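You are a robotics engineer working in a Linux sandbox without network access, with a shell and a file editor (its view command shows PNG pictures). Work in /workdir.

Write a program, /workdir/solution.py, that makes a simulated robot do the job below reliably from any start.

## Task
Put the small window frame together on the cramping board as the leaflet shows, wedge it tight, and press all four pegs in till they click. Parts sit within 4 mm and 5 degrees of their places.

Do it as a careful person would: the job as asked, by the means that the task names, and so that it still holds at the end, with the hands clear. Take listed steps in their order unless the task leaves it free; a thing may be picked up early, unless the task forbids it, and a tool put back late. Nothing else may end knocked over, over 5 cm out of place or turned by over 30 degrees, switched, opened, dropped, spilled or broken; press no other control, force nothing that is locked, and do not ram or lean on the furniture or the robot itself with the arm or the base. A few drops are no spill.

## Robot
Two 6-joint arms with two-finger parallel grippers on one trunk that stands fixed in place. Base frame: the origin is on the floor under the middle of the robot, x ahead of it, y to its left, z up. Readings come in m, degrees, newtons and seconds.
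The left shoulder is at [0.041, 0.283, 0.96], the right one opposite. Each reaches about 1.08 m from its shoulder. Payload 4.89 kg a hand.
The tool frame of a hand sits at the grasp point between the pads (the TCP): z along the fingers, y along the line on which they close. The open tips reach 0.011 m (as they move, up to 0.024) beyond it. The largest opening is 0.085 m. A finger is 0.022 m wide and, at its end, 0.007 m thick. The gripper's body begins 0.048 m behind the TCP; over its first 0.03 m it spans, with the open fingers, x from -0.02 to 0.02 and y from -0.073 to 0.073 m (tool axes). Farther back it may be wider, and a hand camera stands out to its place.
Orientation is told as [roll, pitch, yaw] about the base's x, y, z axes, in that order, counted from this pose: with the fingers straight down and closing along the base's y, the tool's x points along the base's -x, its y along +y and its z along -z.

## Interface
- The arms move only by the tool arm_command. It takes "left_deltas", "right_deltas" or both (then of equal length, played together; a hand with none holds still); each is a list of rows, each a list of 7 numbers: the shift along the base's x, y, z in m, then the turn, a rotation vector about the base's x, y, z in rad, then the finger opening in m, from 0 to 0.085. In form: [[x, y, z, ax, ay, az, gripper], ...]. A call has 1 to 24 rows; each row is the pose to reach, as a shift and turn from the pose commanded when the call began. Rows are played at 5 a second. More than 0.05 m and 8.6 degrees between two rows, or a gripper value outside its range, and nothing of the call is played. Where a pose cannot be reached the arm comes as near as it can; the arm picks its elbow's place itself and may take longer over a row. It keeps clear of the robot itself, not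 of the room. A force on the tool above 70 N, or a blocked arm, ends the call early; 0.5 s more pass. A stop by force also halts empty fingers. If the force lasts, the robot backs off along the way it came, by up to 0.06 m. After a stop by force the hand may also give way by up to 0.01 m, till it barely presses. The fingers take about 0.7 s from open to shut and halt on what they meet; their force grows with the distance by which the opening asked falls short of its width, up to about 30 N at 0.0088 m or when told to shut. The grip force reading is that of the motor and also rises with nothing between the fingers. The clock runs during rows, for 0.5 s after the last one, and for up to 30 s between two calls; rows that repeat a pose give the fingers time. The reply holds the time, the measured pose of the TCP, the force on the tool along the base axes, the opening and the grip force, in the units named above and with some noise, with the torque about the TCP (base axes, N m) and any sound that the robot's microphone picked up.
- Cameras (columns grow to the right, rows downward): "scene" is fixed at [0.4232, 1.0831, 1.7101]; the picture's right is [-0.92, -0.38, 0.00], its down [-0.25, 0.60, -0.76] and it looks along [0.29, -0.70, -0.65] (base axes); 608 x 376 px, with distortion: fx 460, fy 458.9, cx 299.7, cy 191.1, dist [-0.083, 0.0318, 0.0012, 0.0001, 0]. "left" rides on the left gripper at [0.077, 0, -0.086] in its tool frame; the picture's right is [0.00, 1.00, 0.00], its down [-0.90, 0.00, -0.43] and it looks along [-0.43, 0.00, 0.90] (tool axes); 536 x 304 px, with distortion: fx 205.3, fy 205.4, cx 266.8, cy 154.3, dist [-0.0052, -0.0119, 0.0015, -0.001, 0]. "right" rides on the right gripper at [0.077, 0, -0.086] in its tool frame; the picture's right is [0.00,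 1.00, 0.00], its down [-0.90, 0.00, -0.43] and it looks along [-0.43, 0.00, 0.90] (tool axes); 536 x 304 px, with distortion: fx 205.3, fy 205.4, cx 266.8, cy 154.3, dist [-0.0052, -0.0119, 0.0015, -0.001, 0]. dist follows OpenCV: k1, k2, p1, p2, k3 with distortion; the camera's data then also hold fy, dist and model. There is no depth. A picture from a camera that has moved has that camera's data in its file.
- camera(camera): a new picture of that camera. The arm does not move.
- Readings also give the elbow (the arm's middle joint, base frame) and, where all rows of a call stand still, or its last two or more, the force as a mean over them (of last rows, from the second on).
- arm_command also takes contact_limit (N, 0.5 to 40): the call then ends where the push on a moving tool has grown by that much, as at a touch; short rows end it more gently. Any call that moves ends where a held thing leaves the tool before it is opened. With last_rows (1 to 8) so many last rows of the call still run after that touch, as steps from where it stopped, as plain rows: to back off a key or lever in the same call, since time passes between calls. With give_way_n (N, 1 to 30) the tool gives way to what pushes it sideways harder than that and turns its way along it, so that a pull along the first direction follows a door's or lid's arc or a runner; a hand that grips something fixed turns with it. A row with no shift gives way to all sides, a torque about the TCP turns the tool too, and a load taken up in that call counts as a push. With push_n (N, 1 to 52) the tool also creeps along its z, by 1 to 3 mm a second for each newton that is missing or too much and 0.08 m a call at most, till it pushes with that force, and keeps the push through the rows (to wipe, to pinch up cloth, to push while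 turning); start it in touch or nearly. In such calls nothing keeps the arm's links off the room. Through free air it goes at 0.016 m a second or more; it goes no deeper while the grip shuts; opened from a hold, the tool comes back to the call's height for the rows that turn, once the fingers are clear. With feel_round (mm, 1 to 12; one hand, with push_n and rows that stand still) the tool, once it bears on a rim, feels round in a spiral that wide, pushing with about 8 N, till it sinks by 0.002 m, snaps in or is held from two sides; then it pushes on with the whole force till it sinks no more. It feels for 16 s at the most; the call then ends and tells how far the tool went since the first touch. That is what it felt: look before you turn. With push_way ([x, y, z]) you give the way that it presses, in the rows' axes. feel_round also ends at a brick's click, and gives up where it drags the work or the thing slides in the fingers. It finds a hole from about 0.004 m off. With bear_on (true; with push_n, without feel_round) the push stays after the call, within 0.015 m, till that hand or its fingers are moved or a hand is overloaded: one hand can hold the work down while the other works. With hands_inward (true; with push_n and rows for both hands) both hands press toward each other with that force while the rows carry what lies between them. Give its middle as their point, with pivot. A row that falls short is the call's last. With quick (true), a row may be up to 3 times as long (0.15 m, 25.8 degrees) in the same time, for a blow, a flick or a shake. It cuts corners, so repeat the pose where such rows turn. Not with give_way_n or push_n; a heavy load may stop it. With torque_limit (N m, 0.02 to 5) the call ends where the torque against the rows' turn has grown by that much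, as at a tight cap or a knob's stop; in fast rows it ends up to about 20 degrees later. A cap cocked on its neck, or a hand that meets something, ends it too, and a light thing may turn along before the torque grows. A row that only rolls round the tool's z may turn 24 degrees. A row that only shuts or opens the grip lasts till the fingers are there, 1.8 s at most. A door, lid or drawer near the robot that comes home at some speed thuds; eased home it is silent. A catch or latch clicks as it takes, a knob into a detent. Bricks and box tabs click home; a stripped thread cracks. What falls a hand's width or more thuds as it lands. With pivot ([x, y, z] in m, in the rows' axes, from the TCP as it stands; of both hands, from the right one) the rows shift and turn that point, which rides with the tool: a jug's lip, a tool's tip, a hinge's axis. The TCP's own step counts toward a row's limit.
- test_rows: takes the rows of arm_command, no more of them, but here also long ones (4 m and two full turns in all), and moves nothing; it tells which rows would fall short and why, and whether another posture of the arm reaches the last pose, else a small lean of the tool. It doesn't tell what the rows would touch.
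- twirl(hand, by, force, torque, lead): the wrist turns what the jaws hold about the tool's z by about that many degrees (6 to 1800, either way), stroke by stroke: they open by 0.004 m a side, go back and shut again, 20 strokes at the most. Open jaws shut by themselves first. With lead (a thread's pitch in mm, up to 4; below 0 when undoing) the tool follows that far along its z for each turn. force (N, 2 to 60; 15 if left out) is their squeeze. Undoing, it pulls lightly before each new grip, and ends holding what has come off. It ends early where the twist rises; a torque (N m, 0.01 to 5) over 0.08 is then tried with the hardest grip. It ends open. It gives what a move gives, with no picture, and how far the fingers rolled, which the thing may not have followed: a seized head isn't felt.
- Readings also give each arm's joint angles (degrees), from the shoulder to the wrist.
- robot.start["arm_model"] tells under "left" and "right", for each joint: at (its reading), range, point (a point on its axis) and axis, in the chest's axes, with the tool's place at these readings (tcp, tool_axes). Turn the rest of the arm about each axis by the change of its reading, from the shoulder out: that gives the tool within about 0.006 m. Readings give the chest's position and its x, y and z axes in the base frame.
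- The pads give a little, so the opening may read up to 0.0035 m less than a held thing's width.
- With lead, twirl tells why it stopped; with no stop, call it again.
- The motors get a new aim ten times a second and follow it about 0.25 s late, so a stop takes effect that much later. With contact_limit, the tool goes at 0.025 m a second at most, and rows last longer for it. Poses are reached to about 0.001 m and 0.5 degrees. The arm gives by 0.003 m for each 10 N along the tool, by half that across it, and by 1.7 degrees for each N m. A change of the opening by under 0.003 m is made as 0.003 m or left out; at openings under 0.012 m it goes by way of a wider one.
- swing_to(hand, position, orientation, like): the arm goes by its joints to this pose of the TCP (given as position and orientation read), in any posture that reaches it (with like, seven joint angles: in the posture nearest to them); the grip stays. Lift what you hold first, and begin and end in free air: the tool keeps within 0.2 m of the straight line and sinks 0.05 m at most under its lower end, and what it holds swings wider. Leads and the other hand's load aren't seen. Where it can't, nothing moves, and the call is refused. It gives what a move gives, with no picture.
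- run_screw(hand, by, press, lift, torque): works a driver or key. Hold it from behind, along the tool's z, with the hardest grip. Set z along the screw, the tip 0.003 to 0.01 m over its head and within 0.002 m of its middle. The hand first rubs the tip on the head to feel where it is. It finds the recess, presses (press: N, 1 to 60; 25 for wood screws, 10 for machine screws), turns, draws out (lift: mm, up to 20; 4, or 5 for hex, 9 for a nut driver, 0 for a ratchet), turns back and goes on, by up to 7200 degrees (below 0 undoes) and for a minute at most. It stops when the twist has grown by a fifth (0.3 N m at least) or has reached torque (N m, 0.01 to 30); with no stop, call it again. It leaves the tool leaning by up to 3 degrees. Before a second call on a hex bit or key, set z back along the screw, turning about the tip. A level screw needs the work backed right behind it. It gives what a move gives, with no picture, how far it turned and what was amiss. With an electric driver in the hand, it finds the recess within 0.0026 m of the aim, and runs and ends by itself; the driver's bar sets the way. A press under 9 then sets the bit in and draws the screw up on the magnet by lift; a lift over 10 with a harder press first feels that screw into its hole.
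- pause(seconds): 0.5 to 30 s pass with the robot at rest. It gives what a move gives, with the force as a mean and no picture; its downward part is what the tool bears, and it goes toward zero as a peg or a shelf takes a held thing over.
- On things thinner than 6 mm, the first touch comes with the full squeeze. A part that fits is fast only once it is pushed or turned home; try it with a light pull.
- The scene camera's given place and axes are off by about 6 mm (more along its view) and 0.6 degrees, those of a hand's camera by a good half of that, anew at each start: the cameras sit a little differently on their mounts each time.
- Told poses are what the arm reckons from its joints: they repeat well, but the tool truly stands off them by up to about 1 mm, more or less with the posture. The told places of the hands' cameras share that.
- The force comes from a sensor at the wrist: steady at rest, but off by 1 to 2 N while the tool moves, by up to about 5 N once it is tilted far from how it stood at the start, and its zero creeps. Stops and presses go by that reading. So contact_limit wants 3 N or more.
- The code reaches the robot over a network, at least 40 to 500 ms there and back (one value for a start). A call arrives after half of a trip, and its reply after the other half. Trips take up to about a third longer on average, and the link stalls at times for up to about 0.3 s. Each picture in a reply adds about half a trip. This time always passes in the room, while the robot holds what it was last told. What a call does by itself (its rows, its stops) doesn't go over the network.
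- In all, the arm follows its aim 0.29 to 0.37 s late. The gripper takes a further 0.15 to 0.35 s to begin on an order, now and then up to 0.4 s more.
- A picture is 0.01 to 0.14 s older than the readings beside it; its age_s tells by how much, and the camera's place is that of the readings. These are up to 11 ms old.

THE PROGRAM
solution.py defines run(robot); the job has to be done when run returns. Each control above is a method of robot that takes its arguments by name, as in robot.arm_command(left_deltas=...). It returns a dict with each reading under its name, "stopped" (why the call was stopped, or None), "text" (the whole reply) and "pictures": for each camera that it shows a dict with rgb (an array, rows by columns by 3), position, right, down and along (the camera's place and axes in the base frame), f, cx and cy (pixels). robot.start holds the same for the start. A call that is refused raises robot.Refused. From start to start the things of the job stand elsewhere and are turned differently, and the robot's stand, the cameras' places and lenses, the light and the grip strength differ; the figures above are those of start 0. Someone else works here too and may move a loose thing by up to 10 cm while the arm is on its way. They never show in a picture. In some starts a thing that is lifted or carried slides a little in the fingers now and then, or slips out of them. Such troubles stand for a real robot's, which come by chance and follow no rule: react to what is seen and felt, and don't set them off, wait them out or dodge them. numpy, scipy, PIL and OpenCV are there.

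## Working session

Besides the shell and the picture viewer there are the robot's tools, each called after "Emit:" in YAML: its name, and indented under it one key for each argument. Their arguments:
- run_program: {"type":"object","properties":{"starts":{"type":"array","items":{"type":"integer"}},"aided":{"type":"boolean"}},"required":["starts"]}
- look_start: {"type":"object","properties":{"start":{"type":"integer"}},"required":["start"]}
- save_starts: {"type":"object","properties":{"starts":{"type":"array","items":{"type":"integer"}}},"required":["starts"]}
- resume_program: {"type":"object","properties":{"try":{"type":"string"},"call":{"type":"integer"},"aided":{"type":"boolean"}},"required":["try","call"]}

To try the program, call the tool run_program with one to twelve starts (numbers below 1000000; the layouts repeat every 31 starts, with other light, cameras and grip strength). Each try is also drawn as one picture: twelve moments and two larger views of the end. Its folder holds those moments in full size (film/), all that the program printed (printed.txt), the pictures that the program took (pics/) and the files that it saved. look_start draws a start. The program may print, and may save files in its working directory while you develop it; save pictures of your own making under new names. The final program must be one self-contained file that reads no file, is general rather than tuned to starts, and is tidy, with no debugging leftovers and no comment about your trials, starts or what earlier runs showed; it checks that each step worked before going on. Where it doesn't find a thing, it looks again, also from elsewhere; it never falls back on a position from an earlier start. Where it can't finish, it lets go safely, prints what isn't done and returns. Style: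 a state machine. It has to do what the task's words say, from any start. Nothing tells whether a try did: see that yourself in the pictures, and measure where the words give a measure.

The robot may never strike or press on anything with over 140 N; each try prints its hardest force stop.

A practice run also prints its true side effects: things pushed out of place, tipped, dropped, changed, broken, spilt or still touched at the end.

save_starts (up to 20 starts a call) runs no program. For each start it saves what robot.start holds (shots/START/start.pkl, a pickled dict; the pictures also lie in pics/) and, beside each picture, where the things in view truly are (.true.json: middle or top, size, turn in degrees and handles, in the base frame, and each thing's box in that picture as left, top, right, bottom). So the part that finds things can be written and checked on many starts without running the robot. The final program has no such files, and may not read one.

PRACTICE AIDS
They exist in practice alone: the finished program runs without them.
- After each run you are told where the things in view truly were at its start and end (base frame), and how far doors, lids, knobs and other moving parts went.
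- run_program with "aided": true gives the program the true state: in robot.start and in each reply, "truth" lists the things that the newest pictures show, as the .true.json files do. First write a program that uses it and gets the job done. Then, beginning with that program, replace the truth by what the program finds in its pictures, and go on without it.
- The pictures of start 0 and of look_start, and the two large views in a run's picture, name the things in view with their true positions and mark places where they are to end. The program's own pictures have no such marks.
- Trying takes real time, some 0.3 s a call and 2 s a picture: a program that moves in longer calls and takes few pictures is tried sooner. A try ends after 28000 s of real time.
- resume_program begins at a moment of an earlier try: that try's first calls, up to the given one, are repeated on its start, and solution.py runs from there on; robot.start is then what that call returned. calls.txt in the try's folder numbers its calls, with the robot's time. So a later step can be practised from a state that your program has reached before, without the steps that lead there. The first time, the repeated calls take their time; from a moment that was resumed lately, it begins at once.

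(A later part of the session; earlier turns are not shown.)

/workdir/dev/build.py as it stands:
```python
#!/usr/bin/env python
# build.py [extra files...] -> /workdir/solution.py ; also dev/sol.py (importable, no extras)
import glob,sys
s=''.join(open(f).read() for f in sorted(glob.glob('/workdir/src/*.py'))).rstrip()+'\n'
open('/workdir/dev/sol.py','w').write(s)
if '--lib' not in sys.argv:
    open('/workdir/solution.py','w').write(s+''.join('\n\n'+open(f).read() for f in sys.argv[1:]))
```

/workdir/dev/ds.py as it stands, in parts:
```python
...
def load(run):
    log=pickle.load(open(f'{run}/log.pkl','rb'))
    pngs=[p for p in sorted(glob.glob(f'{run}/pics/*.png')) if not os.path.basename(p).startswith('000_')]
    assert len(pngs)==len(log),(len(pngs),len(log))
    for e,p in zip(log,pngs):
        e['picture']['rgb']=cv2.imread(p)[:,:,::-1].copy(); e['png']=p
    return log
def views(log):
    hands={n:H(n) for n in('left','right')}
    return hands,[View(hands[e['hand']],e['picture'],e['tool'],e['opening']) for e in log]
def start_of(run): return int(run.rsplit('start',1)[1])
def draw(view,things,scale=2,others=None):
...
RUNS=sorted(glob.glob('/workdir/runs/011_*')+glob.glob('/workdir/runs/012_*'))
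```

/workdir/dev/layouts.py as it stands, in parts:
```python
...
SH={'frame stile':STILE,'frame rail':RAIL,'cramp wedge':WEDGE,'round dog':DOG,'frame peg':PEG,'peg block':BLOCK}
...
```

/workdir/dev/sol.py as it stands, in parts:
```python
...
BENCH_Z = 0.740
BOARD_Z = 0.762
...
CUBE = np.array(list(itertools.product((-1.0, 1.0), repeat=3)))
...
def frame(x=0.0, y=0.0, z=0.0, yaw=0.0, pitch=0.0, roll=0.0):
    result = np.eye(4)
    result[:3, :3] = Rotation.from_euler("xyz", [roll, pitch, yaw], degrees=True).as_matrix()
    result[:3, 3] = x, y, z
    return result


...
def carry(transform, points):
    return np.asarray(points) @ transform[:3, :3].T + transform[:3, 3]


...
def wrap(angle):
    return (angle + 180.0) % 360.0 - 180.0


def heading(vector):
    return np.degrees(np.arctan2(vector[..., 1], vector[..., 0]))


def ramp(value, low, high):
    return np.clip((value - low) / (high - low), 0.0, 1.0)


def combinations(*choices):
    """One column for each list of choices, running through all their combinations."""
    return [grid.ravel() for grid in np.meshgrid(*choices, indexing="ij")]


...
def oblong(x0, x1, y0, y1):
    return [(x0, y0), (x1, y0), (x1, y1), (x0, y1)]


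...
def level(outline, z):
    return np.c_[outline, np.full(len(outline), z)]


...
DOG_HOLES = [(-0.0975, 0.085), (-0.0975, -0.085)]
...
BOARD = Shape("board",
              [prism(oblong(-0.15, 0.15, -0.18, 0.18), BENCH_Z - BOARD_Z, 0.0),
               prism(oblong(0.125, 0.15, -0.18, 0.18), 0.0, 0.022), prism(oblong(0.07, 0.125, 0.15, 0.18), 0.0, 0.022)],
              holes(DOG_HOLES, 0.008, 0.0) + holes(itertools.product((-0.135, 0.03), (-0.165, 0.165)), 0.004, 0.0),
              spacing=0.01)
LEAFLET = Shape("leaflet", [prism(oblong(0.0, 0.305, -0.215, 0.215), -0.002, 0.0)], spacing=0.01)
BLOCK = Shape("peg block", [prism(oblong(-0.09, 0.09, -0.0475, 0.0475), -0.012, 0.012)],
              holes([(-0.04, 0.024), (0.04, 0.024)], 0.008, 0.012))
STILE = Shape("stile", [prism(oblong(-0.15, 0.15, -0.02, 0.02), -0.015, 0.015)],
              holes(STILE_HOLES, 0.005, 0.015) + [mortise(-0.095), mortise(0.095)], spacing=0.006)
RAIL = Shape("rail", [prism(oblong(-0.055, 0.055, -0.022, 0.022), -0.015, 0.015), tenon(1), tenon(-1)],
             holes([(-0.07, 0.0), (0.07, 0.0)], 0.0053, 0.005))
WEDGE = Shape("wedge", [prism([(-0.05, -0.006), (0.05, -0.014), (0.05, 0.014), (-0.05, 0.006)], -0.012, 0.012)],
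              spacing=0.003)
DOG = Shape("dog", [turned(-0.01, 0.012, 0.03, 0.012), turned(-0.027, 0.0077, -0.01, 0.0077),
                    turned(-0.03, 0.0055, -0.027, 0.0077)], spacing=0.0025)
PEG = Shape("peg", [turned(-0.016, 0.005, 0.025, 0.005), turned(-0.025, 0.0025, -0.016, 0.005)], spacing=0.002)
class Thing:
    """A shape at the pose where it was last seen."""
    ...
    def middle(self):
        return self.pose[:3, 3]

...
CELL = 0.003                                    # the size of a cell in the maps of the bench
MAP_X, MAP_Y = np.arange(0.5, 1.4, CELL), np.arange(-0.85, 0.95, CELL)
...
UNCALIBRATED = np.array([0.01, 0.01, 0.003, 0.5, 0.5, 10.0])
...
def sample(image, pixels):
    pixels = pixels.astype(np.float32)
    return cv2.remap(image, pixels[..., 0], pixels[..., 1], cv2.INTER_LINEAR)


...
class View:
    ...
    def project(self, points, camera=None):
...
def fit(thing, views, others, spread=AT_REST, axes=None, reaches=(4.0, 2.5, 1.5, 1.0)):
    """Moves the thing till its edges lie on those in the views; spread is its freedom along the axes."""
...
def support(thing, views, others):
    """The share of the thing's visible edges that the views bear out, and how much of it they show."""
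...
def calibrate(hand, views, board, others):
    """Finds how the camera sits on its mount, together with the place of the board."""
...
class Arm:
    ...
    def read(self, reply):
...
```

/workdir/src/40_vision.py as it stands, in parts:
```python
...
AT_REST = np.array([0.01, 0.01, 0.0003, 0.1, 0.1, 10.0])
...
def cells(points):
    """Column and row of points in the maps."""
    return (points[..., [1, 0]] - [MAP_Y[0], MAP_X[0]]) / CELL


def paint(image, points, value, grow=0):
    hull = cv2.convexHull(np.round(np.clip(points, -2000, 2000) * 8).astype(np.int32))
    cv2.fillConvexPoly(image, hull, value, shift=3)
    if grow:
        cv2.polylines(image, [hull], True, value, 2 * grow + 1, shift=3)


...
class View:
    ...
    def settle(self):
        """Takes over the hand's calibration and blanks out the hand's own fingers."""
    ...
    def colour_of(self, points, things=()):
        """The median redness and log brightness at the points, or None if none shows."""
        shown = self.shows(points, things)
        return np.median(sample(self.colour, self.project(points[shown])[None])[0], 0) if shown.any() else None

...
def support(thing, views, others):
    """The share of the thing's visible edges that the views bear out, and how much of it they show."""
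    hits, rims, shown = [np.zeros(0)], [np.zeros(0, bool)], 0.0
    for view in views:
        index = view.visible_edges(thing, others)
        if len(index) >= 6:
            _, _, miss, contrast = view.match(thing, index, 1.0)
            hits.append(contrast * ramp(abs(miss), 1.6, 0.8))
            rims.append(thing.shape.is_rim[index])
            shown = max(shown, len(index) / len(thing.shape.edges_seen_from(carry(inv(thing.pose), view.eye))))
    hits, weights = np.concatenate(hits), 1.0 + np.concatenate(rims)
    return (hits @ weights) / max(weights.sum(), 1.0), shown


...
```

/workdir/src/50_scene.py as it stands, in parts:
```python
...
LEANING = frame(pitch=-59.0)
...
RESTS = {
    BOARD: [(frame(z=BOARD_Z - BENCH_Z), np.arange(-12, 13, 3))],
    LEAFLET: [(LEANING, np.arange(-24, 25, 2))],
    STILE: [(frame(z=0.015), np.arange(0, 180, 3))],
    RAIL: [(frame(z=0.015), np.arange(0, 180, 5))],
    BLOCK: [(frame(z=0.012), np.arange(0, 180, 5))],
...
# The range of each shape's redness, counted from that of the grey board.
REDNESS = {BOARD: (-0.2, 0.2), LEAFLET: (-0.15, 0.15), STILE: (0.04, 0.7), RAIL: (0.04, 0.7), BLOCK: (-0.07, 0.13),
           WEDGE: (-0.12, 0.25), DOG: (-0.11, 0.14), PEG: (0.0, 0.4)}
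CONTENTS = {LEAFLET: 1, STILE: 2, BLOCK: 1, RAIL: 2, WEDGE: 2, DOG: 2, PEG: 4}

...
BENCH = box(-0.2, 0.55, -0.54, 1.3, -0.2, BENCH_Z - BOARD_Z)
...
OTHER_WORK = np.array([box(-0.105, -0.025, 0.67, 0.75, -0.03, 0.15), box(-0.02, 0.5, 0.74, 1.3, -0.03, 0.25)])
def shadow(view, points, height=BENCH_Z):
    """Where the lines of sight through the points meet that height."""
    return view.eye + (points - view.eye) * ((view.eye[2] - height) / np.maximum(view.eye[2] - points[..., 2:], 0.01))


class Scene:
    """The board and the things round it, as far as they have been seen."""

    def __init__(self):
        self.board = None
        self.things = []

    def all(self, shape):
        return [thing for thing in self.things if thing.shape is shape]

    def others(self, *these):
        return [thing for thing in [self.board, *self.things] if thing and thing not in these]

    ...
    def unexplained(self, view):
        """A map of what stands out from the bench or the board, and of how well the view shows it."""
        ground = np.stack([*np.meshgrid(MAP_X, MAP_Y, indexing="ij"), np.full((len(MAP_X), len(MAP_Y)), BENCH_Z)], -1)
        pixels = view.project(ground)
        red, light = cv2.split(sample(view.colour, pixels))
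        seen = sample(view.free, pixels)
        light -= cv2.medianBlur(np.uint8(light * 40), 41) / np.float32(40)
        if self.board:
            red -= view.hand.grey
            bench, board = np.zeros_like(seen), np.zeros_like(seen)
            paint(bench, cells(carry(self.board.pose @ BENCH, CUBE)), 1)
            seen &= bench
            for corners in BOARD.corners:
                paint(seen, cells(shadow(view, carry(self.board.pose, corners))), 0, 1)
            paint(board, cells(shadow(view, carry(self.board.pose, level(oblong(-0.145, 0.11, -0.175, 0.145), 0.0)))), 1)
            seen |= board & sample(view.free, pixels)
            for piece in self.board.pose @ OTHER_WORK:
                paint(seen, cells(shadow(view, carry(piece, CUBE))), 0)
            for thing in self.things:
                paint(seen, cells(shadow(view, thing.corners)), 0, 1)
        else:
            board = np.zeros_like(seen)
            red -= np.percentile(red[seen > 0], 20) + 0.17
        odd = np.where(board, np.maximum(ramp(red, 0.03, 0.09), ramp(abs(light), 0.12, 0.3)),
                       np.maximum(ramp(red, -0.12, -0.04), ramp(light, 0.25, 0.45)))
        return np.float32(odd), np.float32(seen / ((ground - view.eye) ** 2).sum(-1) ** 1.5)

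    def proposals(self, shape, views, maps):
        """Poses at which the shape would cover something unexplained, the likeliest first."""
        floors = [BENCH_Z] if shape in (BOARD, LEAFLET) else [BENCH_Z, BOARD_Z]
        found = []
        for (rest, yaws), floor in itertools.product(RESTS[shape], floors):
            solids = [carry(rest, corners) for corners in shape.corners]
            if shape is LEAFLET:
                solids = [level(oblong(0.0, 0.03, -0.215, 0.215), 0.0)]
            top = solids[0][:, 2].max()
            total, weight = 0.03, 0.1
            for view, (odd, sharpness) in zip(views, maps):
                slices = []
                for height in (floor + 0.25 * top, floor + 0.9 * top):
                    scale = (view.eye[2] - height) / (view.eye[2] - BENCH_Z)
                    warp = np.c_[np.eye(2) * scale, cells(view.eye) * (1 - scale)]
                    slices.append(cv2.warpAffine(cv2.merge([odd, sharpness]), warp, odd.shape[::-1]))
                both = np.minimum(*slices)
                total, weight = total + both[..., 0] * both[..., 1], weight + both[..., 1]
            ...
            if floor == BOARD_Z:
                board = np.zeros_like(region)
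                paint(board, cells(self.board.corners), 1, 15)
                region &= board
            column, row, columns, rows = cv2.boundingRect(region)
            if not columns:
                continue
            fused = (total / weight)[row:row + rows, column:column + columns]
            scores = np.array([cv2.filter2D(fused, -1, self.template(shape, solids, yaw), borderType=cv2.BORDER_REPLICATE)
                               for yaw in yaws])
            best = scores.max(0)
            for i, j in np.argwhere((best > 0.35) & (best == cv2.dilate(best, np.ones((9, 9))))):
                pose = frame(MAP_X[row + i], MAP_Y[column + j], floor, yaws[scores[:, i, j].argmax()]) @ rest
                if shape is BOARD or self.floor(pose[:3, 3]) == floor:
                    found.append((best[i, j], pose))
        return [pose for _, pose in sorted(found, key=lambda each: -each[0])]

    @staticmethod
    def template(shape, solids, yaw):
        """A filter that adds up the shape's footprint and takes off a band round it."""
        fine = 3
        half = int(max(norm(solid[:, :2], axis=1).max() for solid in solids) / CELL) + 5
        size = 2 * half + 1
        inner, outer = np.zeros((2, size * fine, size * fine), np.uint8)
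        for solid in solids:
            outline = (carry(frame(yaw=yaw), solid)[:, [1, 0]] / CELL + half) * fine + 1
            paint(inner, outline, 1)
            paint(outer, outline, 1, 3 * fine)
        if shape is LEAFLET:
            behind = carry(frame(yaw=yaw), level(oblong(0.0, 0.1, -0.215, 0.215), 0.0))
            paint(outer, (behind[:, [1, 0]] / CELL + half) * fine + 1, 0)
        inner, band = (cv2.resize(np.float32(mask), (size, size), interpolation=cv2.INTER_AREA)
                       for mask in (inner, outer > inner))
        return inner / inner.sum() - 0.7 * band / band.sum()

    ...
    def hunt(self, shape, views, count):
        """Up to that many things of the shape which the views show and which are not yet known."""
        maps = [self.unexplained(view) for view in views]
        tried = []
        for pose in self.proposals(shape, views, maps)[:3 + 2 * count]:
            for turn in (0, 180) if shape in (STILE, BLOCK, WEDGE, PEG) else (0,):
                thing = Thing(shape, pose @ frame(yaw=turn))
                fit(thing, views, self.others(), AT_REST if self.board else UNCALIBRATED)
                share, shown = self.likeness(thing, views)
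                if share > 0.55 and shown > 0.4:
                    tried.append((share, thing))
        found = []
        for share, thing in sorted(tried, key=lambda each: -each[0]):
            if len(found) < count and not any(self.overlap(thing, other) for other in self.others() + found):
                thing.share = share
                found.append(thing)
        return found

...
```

View /tmp/m.png

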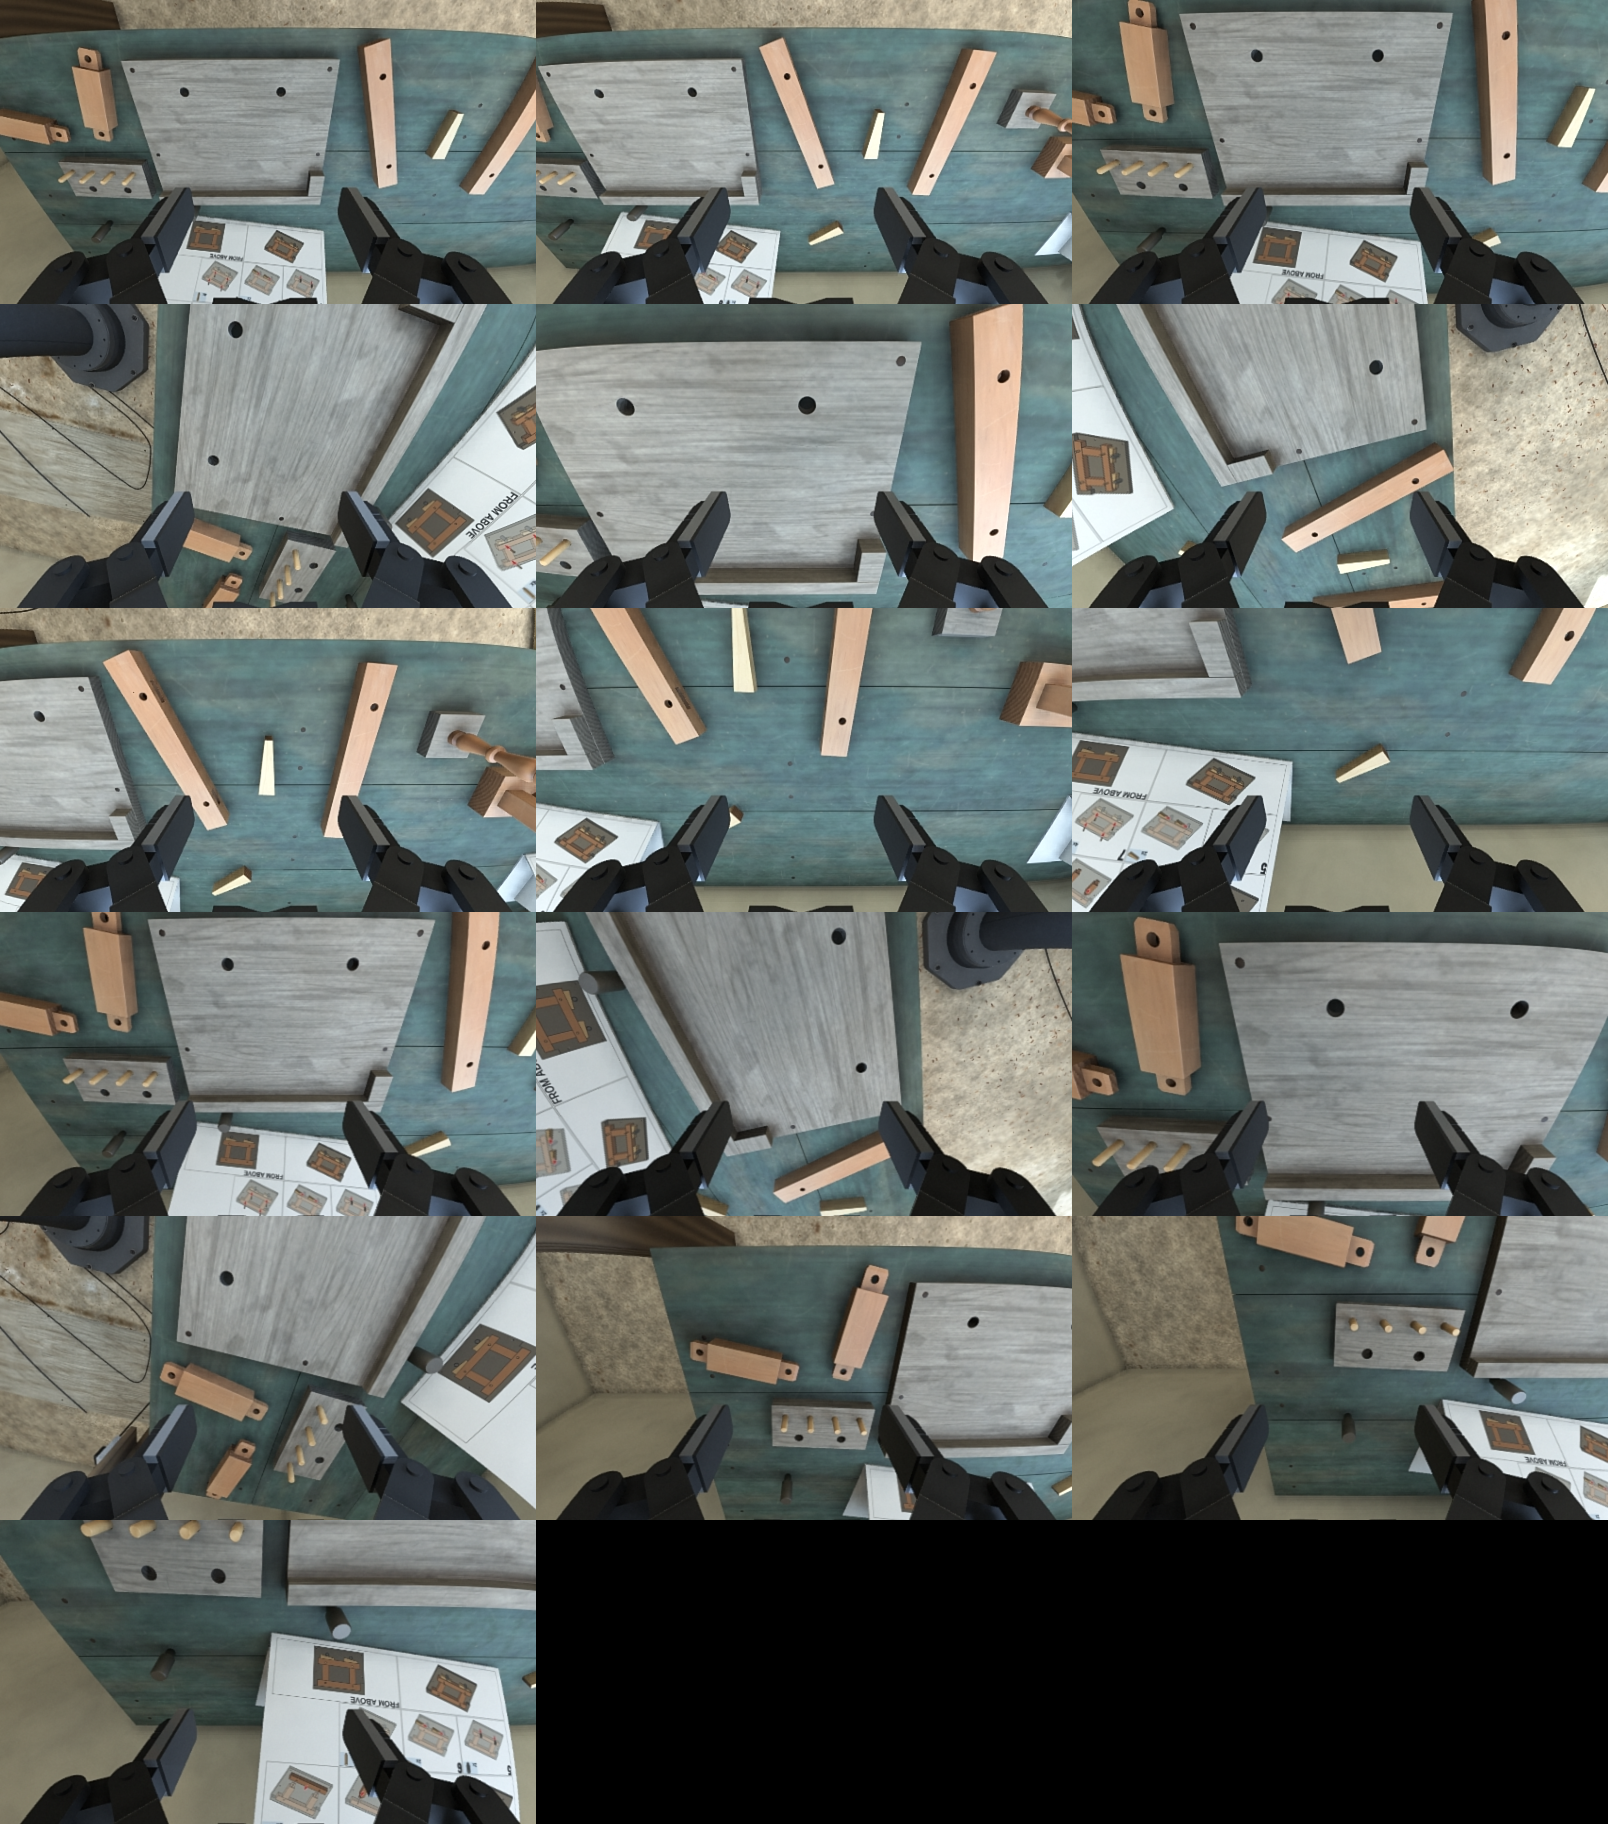

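```bash
cd /workdir && python - <<'EOF'
import re
p='src/50_scene.py'; s=open(p).read()
s=s.replace('''    BOARD: [(frame(z=BOARD_Z - BENCH_Z), np.arange(-12, 13, 3))],
''','')
s=s.replace('''REDNESS = {BOARD: (-0.2, 0.2), LEAFLET: (-0.15, 0.15), STILE: (0.04, 0.7), RAIL: (0.04, 0.7), BLOCK: (-0.07, 0.13),
           WEDGE''','''REDNESS = {LEAFLET: (-0.15, 0.15), STILE: (0.04, 0.7), RAIL: (0.04, 0.7), BLOCK: (-0.07, 0.13),
           WEDGE''')
s=s.replace('''class Scene:
''','''def map_at(height):
    return np.stack([*np.meshgrid(MAP_X, MAP_Y, indexing="ij"), np.full((len(MAP_X), len(MAP_Y)), height)], -1)


def board_in(view):
    """The board, found by its pair of dog holes, or None."""
    points = map_at(BOARD_Z)
    pixels = view.project(points)
    light = sample(view.colour, pixels)[..., 1]
    depth = cv2.morphologyEx(light, cv2.MORPH_BLACKHAT, np.ones((9, 9)))
    depth = cv2.GaussianBlur(np.minimum(depth, 1.0), (0, 0), 1.5) * sample(view.free, pixels)
    peaks = (depth > 0.3) & (depth == cv2.dilate(depth, np.ones((7, 7))))
    spots = points[peaks][np.argsort(-depth[peaks])[:25]]
    best, best_share = None, 0.55
    for left, right in itertools.permutations(spots, 2):
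        yaw = wrap(heading(left - right) - 90.0)
        if abs(norm(left - right) - 2 * DOG_HOLES[0][1]) < 0.012 and abs(yaw) < 30.0:
            board = Thing(BOARD, frame(*(left + right) / 2, yaw) @ frame(-DOG_HOLES[0][0]))
            fit(board, [view], [], UNCALIBRATED, reaches=(2.5, 2.0, 1.5, 1.0))
            share, shown = support(board, [view], [])
            if share > best_share and shown > 0.4:
                best, best_share = Thing(BOARD, frame(*board.middle[:2], BOARD_Z, heading(board.pose[:3, 0]))), share
                best.share = share
    return best


class Scene:
''')
open(p,'w').write(s)
EOF
cd dev && python build.py --lib && cat > t_cal.py <<'EOF'
from ds import *
for run in RUNS:
    log=load(run); hands,vs=views(log); s=start_of(run); B=board(s)
    n0=len(vs)-14
    t=time.time(); bs=[board_in(v) for v in vs[:n0]]
    print(s,[None if b is None else (np.round((b.middle-B[:3,3])[:2]*1000,1).tolist(),round(float(heading(b.pose[:3,0])),1),round(float(b.share),2)) for b in bs],round(time.time()-t,2),end=' | ')
    b=[b for b in bs if b][0]
    for h,own in(('left',vs[n0:n0+4]),('right',vs[n0+7:n0+11])):
        calibrate(hands[h],own,b,[])
        print(np.round((b.middle-B[:3,3])[:2]*1000,1),round(float(heading(b.pose[:3,0])),2),round(support(b,own,[])[0],2),end=' | ')
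    print()
EOF
python t_cal.py
```

```text
13 [([-5.7, 1.6], -0.2, 0.96)] 0.11 | [-2.1  0.9] -0.1 0.98 | [0.  0.8] -0.02 0.98 | 
2 [([2.9, -5.3], -0.0, 0.94)] 0.09 | [ 0.9 -0.7] 0.01 0.99 | [0.7 0.4] 0.13 1.0 | 
1 [([2.1, -0.7], -0.0, 0.95)] 0.06 | [0.7 0.8] -0.12 0.98 | [0.1 0.2] -0.08 0.98 | 
16 [([-2.7, -4.5], -0.3, 0.94)] 0.07 | [-0.4  0.4] 0.07 0.99 | [ 0.2 -0. ] -0.19 0.99 | 
17 [([1.7, -4.5], 0.1, 0.96), ([2.6, -4.6], 0.2, 0.94)] 0.09 | [ 0.2 -0.5] 0.07 0.99 | [0.7 0.2] 0.01 0.99 | 
18 [([1.0, -3.5], -0.4, 0.94), ([0.1, -4.7], -0.3, 0.97)] 0.11 | [ 1.3 -1.3] -0.19 0.99 | [ 1.2 -0.3] -0.15 0.99 | 
23 [([0.6, -1.7], -0.1, 0.94)] 0.12 | [-0.8 -0.9] -0.11 0.98 | [ 0.1 -0.7] -0.08 0.98 | 
24 [([0.4, -5.5], -0.4, 0.95), None, ([-0.5, -5.2], -0.3, 0.98)] 0.21 | [ 0.8 -0.4] -0.14 0.98 | [ 0.7 -0. ] -0.12 0.98 | 
27 [([3.1, 4.1], 0.3, 0.93)] 0.09 | [0.2 1. ] -0.09 0.99 | [0.9 0.4] 0.15 0.98 | 
29 [([-4.4, -0.8], 0.1, 0.96)] 0.08 | [-1.1 -0.7] -0.09 0.99 | [ 0.7 -1.1] -0.11 0.99 | 
4 [([-2.9, 0.6], 0.1, 0.96), ([-2.3, 0.2], 0.1, 0.93)] 0.18 | [-0.   1.5] 0.15 0.99 | [-1.1  1.1] 0.14 0.99 | 
7 [([3.2, 0.2], 0.1, 0.95)] 0.06 | [ 1.1 -0. ] -0.11 0.99 | [0.2 0.9] -0.01 0.98 | 
```

```bash
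cd /workdir && python - <<'EOF'
p='src/50_scene.py'; s=open(p).read()
s=s.replace("best, best_share = None, 0.55","best, best_share = None, 0.75").replace("                best.share = share\n","")
a=s.index("        ground = np.stack([*np.meshgrid"); b=s.index("        odd = np.where(board")
s=s[:a]+'''        ground = map_at(BENCH_Z)
        pixels = view.project(ground)
        red, light = cv2.split(sample(view.colour, pixels) - np.float32([view.hand.grey, 0.0]))
        light -= cv2.medianBlur(np.uint8(light * 40), 41) / np.float32(40)
        seen, board = np.zeros((2, *red.shape), np.uint8)
        paint(seen, cells(carry(self.board.pose @ BENCH, CUBE)), 1)
        for corners in BOARD.corners:
            paint(seen, cells(shadow(view, carry(self.board.pose, corners))), 0, 1)
        paint(board, cells(shadow(view, carry(self.board.pose, level(oblong(-0.145, 0.11, -0.175, 0.145), 0.0)))), 1)
        seen = (seen | board) & sample(view.free, pixels)
        for piece in self.board.pose @ OTHER_WORK:
            paint(seen, cells(shadow(view, carry(piece, CUBE))), 0)
        for thing in self.things:
            paint(seen, cells(shadow(view, thing.corners)), 0, 1)
'''+s[b:]
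s=s.replace("floors = [BENCH_Z] if shape in (BOARD, LEAFLET) else","floors = [BENCH_Z] if shape is LEAFLET else")
s=s.replace("if shape is BOARD or self.floor","if self.floor")
s=s.replace("fit(thing, views, self.others(), AT_REST if self.board else UNCALIBRATED)","fit(thing, views, self.others())")
open(p,'w').write(s)
p='src/40_vision.py'; s=open(p).read()
s=s.replace('''        for view in views:
            view.settle()
''','''        for view in views:
            view.settle()
    top = carry(board.pose, level(np.transpose(combinations(*[np.linspace(-0.1, 0.1, 12)] * 2)), 0.0))
    hand.grey = np.median([colour[0] for colour in (view.colour_of(top, others) for view in views) if colour is not None])
''')
open(p,'w').write(s)
EOF
cd dev && python build.py --lib && cat >> ds.py <<'EOF'
def prepared(run):
    log=load(run); hands,vs=views(log); n0=len(vs)-14
    b=[b for b in map(board_in,vs[:n0]) if b][0]
    for h,own in(('left',vs[n0:n0+4]),('right',vs[n0+7:n0+11])):
        calibrate(hands[h],own,b,[])
    for v in vs: v.settle()
    sc=Scene(); sc.board=b
    tr=[]
    for e in log:
        for t in e['truth']:
            if not any(o['name']==t['name'] and np.allclose(o['centre'],t['centre'],atol=.003) for o in tr): tr.append(t)
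    return sc,vs[n0:],tr,log[n0:]
NAME={v:k for k,v in SH.items()}
def errs(th,tr):
    c=[t for t in tr if t['name']==NAME.get(th.shape)]
    if not c: return None
    t=min(c,key=lambda t:norm(np.array(t['centre'])-th.middle))
    d=(th.middle-t['centre'])*1000
    dy=wrap(heading(th.pose[:3,0])-t['yaw']) if th.shape not in(DOG,PEG) else 0
    if th.shape is RAIL: dy=(dy+90)%180-90
    return np.r_[d,dy]
EOF
cat > t_hunt.py <<'EOF'
from ds import *
runs=[r for r in RUNS if len(sys.argv)<2 or str(start_of(r)) in sys.argv[1:]]
for run in runs:
    sc,vs,tr,log=prepared(run); s=start_of(run); print('start',s,'grey',[round(float(v.hand.grey),2) for v in (vs[0],vs[-1])])
    for sh in (LEAFLET,STILE,RAIL,BLOCK,WEDGE,DOG):
        t=time.time(); f=sc.hunt(sh,vs,CONTENTS[sh]); sc.things+=f
        out=[]
        for th in f:
            e=errs(th,tr)
            out.append(f"{th.share:.2f} "+(str(np.round(e,1).tolist()) if e is not None else str(np.round(np.r_[th.middle,heading(th.pose[:3,1])-90],3).tolist())))
        print('  ',sh.name,len(f),out,f'{time.time()-t:.1f}s')
    ims=[draw(v,sc.others(),1) for v in vs]
    while len(ims)%3: ims.append(ims[0]*0)
    cv2.imwrite(f'/tmp/h{s}.png',np.vstack([np.hstack(ims[i:i+3]) for i in range(0,len(ims),3)]))
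EOF
python t_hunt.py 4 2 16
```

```text
start 2 grey [-0.01, 0.05]
   leaflet 1 ['0.89 [1.054, -0.073, 0.741, 2.449]'] 0.6s
   stile 2 ['0.97 [0.1, -0.8, 0.4, -0.0]', '0.96 [0.6, -1.0, 0.6, -0.3]'] 1.5s
   rail 2 ['0.96 [0.6, 0.5, -0.1, 0.2]', '0.94 [0.9, -0.2, -0.1, 0.2]'] 1.0s
   peg block 1 ['0.96 [0.8, 0.2, 0.2, 0.2]'] 1.2s
   wedge 2 ['0.95 [0.2, -1.1, 0.5, 0.3]', '0.89 [-0.3, -1.2, 0.6, 0.4]'] 1.1s
   dog 1 ['0.92 [0.4, 0.3, -0.1, 0.0]'] 0.8s
start 16 grey [0.02, -0.0]
   leaflet 0 [] 0.6s
   stile 2 ['0.92 [-1.1, -0.1, 0.2, 0.3]', '0.91 [-0.3, -0.2, 0.3, -0.1]'] 1.7s
   rail 2 ['0.94 [-0.9, 0.2, 0.1, 0.0]', '0.93 [0.1, -0.1, -0.5, 0.3]'] 1.1s
   peg block 1 ['0.97 [-0.5, 0.3, -0.0, -0.2]'] 1.4s
   wedge 2 ['0.98 [-0.7, -0.1, -0.1, -0.4]', '0.90 [-0.5, 0.2, -0.3, 0.2]'] 1.2s
   dog 2 ['0.94 [-0.9, -0.5, -0.4, 0.0]', '0.71 [-0.6, -1.2, -0.8, 0.0]'] 1.0s
start 4 grey [-0.03, -0.03]
   leaflet 0 [] 0.6s
   stile 2 ['0.98 [-1.0, 1.3, 0.2, 0.5]', '0.95 [-1.0, 1.7, 0.5, 0.2]'] 1.8s
   rail 2 ['0.95 [-0.6, 1.2, -0.6, -0.1]', '0.94 [-0.2, 0.6, -0.4, 0.2]'] 1.0s
   peg block 1 ['0.96 [-0.6, 1.2, -0.5, 0.0]'] 1.4s
   wedge 2 ['0.99 [-1.8, 1.7, 0.4, 0.3]', '0.97 [-1.3, 1.7, 0.0, 0.3]'] 1.2s
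   dog 1 ['0.98 [-0.5, 1.4, -0.5, 0.0]'] 1.0s
```

```bash
cd /workdir/dev && python t_hunt.py 13 1 17 18 23 24 27 29 7
```

```text
start 13 grey [0.03, 0.06]
   leaflet 1 ['0.62 [1.346, -0.442, 0.74, -0.164]'] 0.6s
   stile 2 ['0.90 [-1.9, 0.4, 0.7, 0.3]', '0.80 [-2.2, 0.3, 1.2, -0.5]'] 1.9s
   rail 2 ['0.89 [0.1, 1.0, -0.3, 0.4]', '0.88 [-0.0, 0.2, -0.1, 0.5]'] 1.1s
   peg block 1 ['0.89 [0.0, 0.0, -0.3, -0.3]'] 1.5s
   wedge 2 ['0.96 [-2.8, 0.0, 1.0, 0.3]', '0.84 [-2.4, 0.5, 0.9, -0.0]'] 1.2s
   dog 2 ['0.88 [-1.0, -0.2, 0.1, 0.0]', '0.82 [-0.9, 0.6, -0.4, 0.0]'] 0.9s
start 1 grey [-0.02, 0.04]
   leaflet 0 [] 0.6s
   stile 2 ['0.96 [0.6, 1.2, -0.1, -0.5]', '0.89 [0.7, 0.6, -0.0, -0.1]'] 1.7s
   rail 2 ['0.93 [-0.4, 0.7, -0.2, -0.1]', '0.91 [0.0, 0.6, -0.3, -0.0]'] 1.1s
   peg block 1 ['0.97 [-0.3, 0.2, 0.0, -0.1]'] 1.5s
   wedge 2 ['0.97 [0.6, 0.5, -0.2, -0.2]', '0.95 [1.1, 0.4, 0.0, -0.5]'] 1.4s
   dog 2 ['0.92 [-0.1, 0.6, -0.6, 0.0]', '0.67 [0.1, -0.4, -0.5, 0.0]'] 1.0s
start 17 grey [0.03, 0.09]
   leaflet 1 ['0.77 [1.348, 0.575, 0.74, -0.059]'] 0.6s
   stile 2 ['0.98 [-0.4, -0.2, 0.3, 0.1]', '0.94 [-0.5, -0.6, 0.6, 0.3]'] 1.8s
   rail 2 ['0.96 [0.9, -0.4, 0.2, 0.4]', '0.96 [0.9, 0.2, 0.0, 0.4]'] 1.2s
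   peg block 1 ['0.98 [0.6, 0.1, 0.3, 0.6]'] 1.6s
   wedge 2 ['0.99 [-0.2, -0.4, 0.8, -0.3]', '0.96 [-0.2, -0.8, 0.7, 0.4]'] 1.4s
   dog 2 ['0.97 [0.8, -0.8, -0.5, 0.0]', '0.95 [0.9, 0.1, -0.4, 0.0]'] 1.0s
start 18 grey [-0.05, 0.02]
   leaflet 0 [] 0.5s
   stile 2 ['0.93 [1.7, -1.1, -0.3, -0.5]', '0.90 [2.1, -1.2, -0.2, -0.2]'] 1.8s
   rail 2 ['0.95 [0.4, -0.7, -0.0, -0.1]', '0.93 [0.5, -0.5, -0.1, -0.2]'] 1.1s
   peg block 1 ['0.95 [0.2, -0.5, 0.2, 0.4]'] 1.3s
   wedge 2 ['0.92 [1.3, -1.0, -0.5, -0.0]', '0.88 [1.7, -1.1, -0.2, 0.1]'] 1.6s
   dog 2 ['0.93 [0.5, -1.2, -0.3, 0.0]', '0.85 [0.7, -0.7, -0.1, 0.0]'] 1.0s
start 23 grey [0.01, -0.08]
   leaflet 1 ['0.56 [0.938, 0.514, 0.74, -10.238]'] 0.6s
   stile 1 ['0.94 [-1.0, -1.1, 0.3, 0.1]'] 1.7s
   rail 2 ['0.98 [-0.6, -0.1, 0.5, 0.1]', '0.91 [-0.9, -0.3, 0.4, 0.4]'] 1.0s
   peg block 1 ['0.96 [-0.4, -0.5, 0.3, 0.2]'] 1.5s
   wedge 2 ['1.00 [-0.5, -1.6, 0.0, -0.2]', '0.92 [-1.0, -0.9, -0.0, 0.5]'] 1.2s
   dog 0 [] 0.9s
start 24 grey [0.04, 0.03]
   leaflet 0 [] 0.6s
   stile 2 ['0.93 [0.7, -0.1, 0.1, -0.4]', '0.93 [1.4, 0.3, 0.1, 0.3]'] 1.7s
   rail 2 ['0.94 [-0.1, -0.0, -0.1, -0.3]', '0.91 [0.0, 0.6, -0.1, 0.2]'] 1.0s
   peg block 1 ['0.97 [-0.2, -0.3, 0.0, -0.2]'] 1.4s
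   wedge 2 ['0.99 [0.3, 0.0, 0.1, -0.6]', '0.96 [0.9, 0.1, -0.2, -0.2]'] 1.1s
   dog 1 ['0.91 [-0.3, -0.2, -1.0, 0.0]'] 0.9s
start 27 grey [0.06, 0.08]
   leaflet 1 ['0.72 [1.011, 0.027, 0.741, 8.861]'] 0.6s
   stile 2 ['0.98 [-0.3, 1.4, 0.3, 0.4]', '0.95 [0.1, 1.1, 0.2, -0.3]'] 1.2s
   rail 2 ['0.90 [0.6, 0.1, -0.3, -0.2]', '0.85 [0.9, 0.5, -0.4, 0.1]'] 1.0s
   peg block 1 ['0.93 [0.7, 0.7, -0.1, 0.6]'] 0.9s
   wedge 2 ['0.91 [0.8, 1.3, 0.2, 0.4]', '0.89 [0.1, 1.0, -0.2, -0.3]'] 1.1s
   dog 2 ['0.95 [0.6, 0.0, -0.4, 0.0]', '0.90 [1.7, -0.1, -0.8, 0.0]'] 0.9s
start 29 grey [0.0, 0.01]
   leaflet 1 ['0.75 [1.023, 0.108, 0.741, -3.381]'] 0.6s
   stile 2 ['0.96 [-1.3, -1.2, 0.1, -0.3]', '0.95 [-0.9, -0.7, 0.1, -0.2]'] 1.1s
   rail 2 ['0.93 [0.1, -1.5, -0.3, 0.0]', '0.91 [0.3, -1.1, -0.1, -0.6]'] 0.9s
   peg block 1 ['0.96 [0.1, -1.2, -0.5, 0.4]'] 0.9s
   wedge 2 ['0.95 [-1.3, -1.5, -0.2, -0.4]', '0.84 [-1.4, -1.1, 0.4, -0.1]'] 1.0s
   dog 2 ['0.91 [0.0, -0.9, -0.4, 0.0]', '0.64 [208.9, 188.2, -18.0, 0.0]'] 0.8s
start 7 grey [0.08, 0.06]
   leaflet 1 ['0.85 [1.031, -0.121, 0.742, 8.889]'] 0.7s
   stile 2 ['0.97 [1.0, -0.1, 0.2, -0.4]', '0.89 [1.5, 0.2, 0.4, 0.1]'] 1.1s
   rail 2 ['0.91 [0.6, 0.6, -0.4, 0.0]', '0.91 [0.3, 0.7, 0.1, 0.1]'] 0.9s
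   peg block 1 ['0.97 [0.6, 1.2, 0.3, 0.3]'] 0.9s
   wedge 2 ['0.95 [1.1, 0.4, -0.1, 0.1]', '0.91 [0.7, 0.0, 0.6, -0.3]'] 1.0s
   dog 2 ['0.97 [0.8, 0.8, -0.2, 0.0]', '0.87 [-0.1, 0.9, -0.3, 0.0]'] 0.8s
```

View /tmp/h2.png

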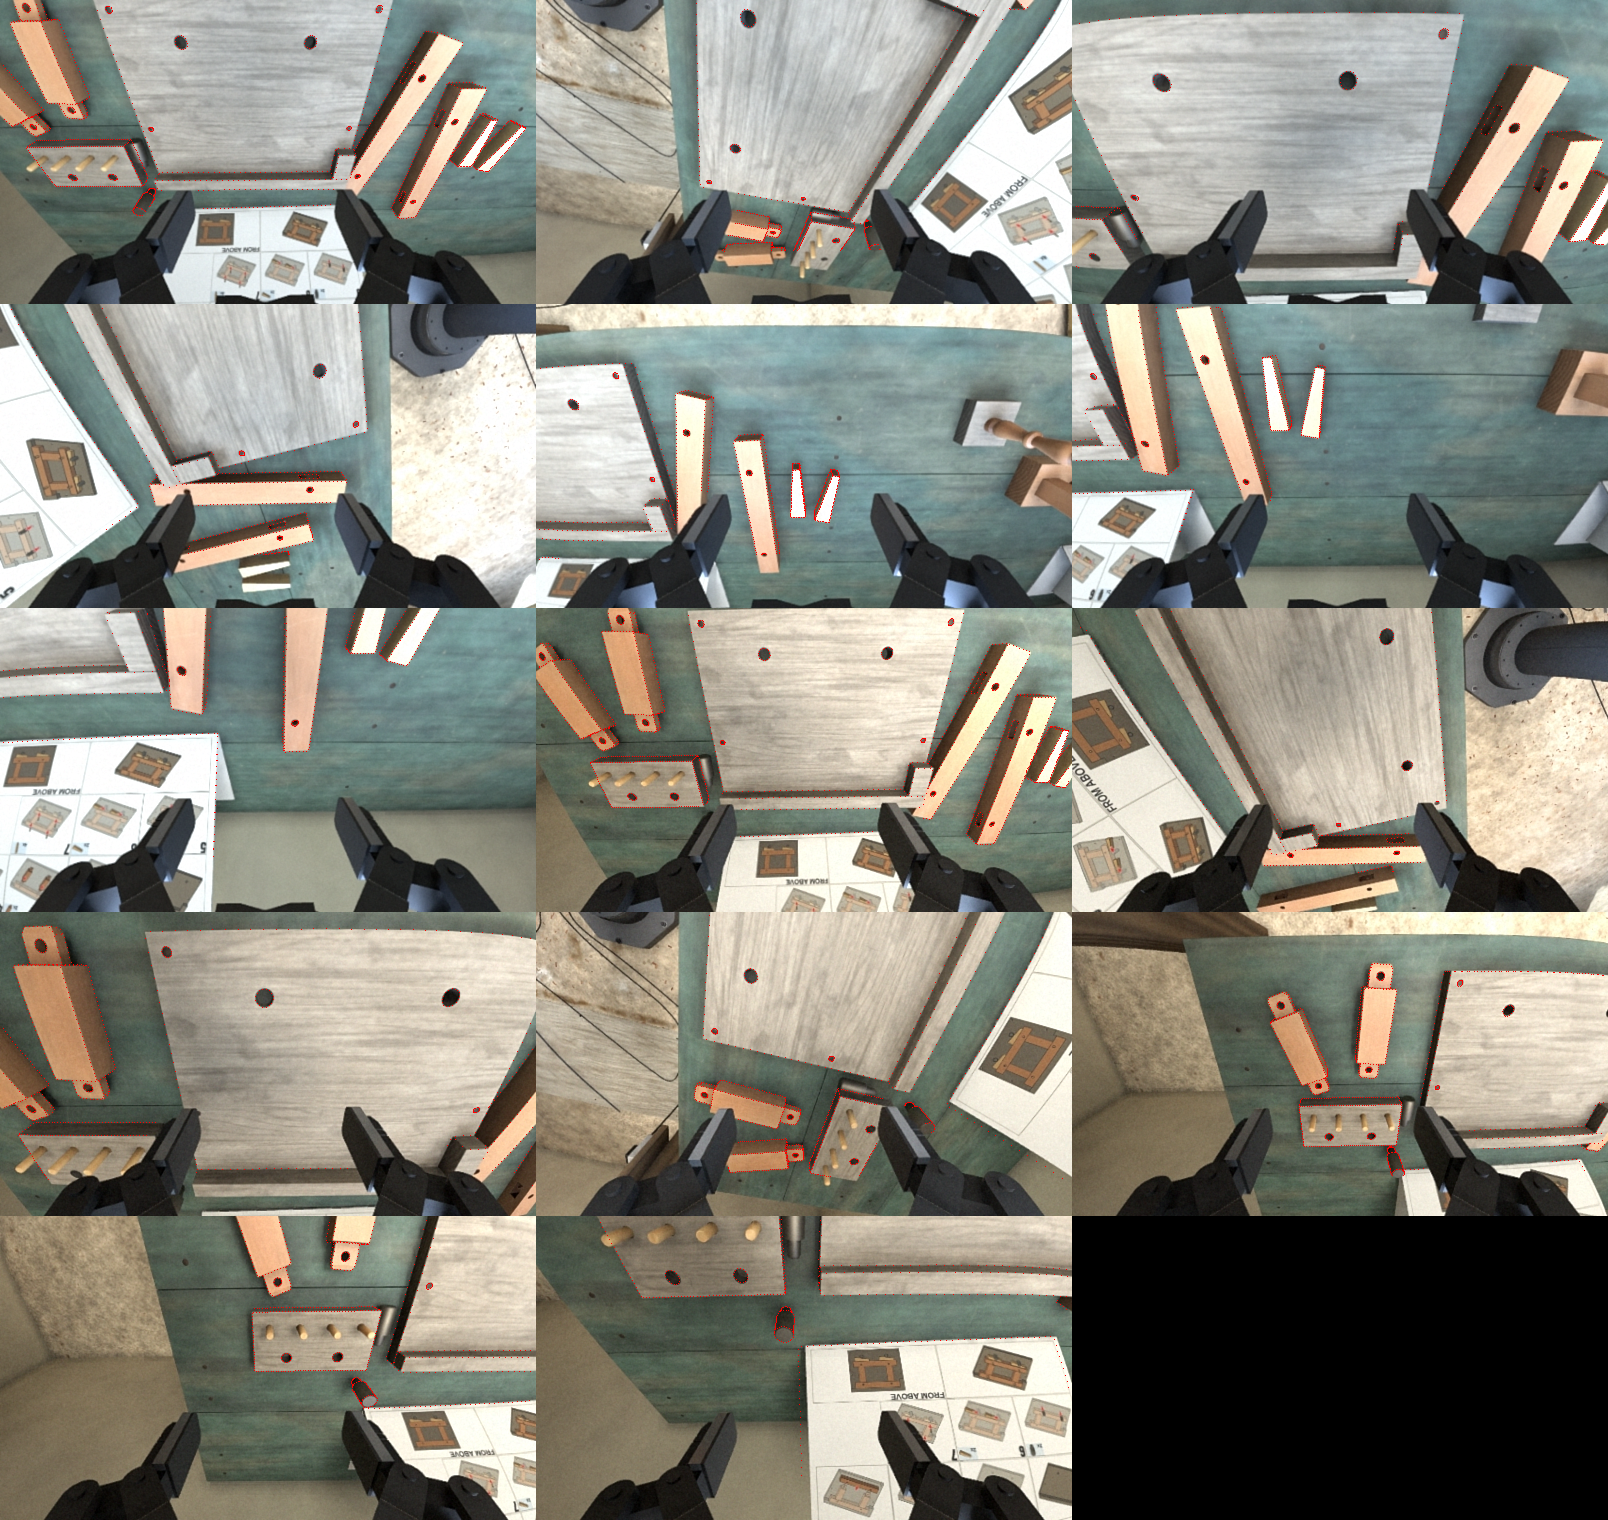

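```bash
cd /workdir && python - <<'EOF'
p='src/50_scene.py'; s=open(p).read()
s=s.replace('''    LEAFLET: [(LEANING, np.arange(-24, 25, 2))],
''','')
s=s.replace('''REDNESS = {LEAFLET: (-0.15, 0.15), STILE''','''REDNESS = {STILE''').replace("CONTENTS = {LEAFLET: 1, ","CONTENTS = {")
s=s.replace('''        floors = [BENCH_Z] if shape is LEAFLET else [BENCH_Z, BOARD_Z]
''','').replace("itertools.product(RESTS[shape], floors)","itertools.product(RESTS[shape], (BENCH_Z, BOARD_Z))")
s=s.replace('''            if shape is LEAFLET:
                solids = [level(oblong(0.0, 0.03, -0.215, 0.215), 0.0)]
''','')
s=s.replace('''        if shape is LEAFLET:
            behind = carry(frame(yaw=yaw), level(oblong(0.0, 0.1, -0.215, 0.215), 0.0))
            paint(outer, (behind[:, [1, 0]] / CELL + half) * fine + 1, 0)
''','').replace("self.template(shape, solids, yaw)","self.template(solids, yaw)").replace("def template(shape, solids, yaw)","def template(solids, yaw)")
s=s.replace('''class Scene:
''','''def leaflet_in(views, board):
    """The leaflet that leans behind the board, found by its white margin, or None."""
    rim = np.array([(0.0, y, 0.0) for y in np.linspace(-0.2, 0.2, 21)]
                   + [(x, y, 0.0) for x in np.linspace(0.01, 0.15, 8) for y in (-0.215, 0.215)])
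    inward = np.where(rim[:, :1] == 0.0, [0.005, 0.0, 0.0], rim * [0.0, -0.005 / 0.215, 0.0])

    def best(xs, ys, yaws):
        choices = np.transpose(combinations(xs, ys, yaws))
        poses = np.array([board.pose @ frame(x, y, BENCH_Z - BOARD_Z, yaw) @ LEANING for x, y, yaw in choices])
        inner, outer = (points @ poses[:, :3, :3].transpose(0, 2, 1) + poses[:, None, :3, 3]
                        for points in (rim + inward, rim - inward))
        score = 0.0
        for view in views:
            (white, shown), (dark, also_shown) = ((sample(view.colour, pixels)[..., 1], sample(view.free, pixels))
                                                  for pixels in (view.project(inner), view.project(outer)))
            score += (shown * also_shown * np.clip(white - dark, -0.6, 0.6)
                      * ramp(white, view.paper - 0.35, view.paper - 0.15)).sum(1)
        return choices[score.argmax()], poses[score.argmax()]

    (x, _, yaw), _ = best(np.arange(0.16, 0.36, 0.005), [0.0], np.arange(-20.0, 21.0, 2.0))
    foot = frame(x, yaw=yaw)
    return best, foot


class Scene:
''')
open(p,'w').write(s)
EOF
cd dev && python build.py --lib && python - <<'EOF'
from ds import *
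for run in RUNS:
    log=load(run); s=start_of(run); B=board(s)
    L=[t for e in log for t in e['truth'] if 'leaf' in t['name']]
    print(s,L[:1] and (np.round(np.array(L[0]['centre'])-B[:3,3],3),L[0].get('yaw'),L[0].get('size')))
import json
for s in range(31):
    L=[t for c in('scene','left','right') for t in json.load(open(f'/workdir/shots/{s}/pics/000_{c}.true.json'))['things'] if 'leaf' in t['name']]
    print(s,L[:1] and (np.round(np.array(L[0]['centre'])-board(s)[:3,3],3).tolist(),L[0].get('yaw')),end='; ')
EOF
```

```text
13 (array([0.29 , 0.059, 0.111]), -95.0, [0.42, 0.193, 0.265])
2 (array([0.343, 0.016, 0.111]), -88.0, [0.42, 0.193, 0.265])
1 (array([ 0.298, -0.048,  0.111]), -86.0, [0.42, 0.193, 0.265])
16 (array([0.333, 0.108, 0.111]), -94.0, [0.42, 0.193, 0.265])
17 (array([ 0.318, -0.007,  0.111]), -86.0, [0.42, 0.193, 0.265])
18 (array([ 0.303, -0.088,  0.111]), -98.0, [0.42, 0.193, 0.265])
23 (array([0.314, 0.019, 0.111]), -88.0, [0.42, 0.193, 0.265])
24 (array([0.35 , 0.049, 0.111]), -94.0, [0.42, 0.193, 0.265])
27 (array([ 0.3  , -0.031,  0.111]), -81.0, [0.42, 0.193, 0.265])
29 (array([0.314, 0.038, 0.111]), -94.0, [0.42, 0.193, 0.265])
4 (array([ 0.345, -0.007,  0.111]), -100.0, [0.42, 0.193, 0.265])
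7 (array([0.319, 0.03 , 0.111]), -81.0, [0.42, 0.193, 0.265])
0 []; 1 []; 2 []; 3 []; 4 []; 5 []; 6 []; 7 []; 8 []; 9 []; 10 []; 11 []; 12 []; 13 []; 14 []; 15 []; 16 []; 17 []; 18 []; 19 []; 20 []; 21 []; 22 []; 23 []; 24 []; 25 []; 26 []; 27 []; 28 []; 29 []; 30 []; 
```

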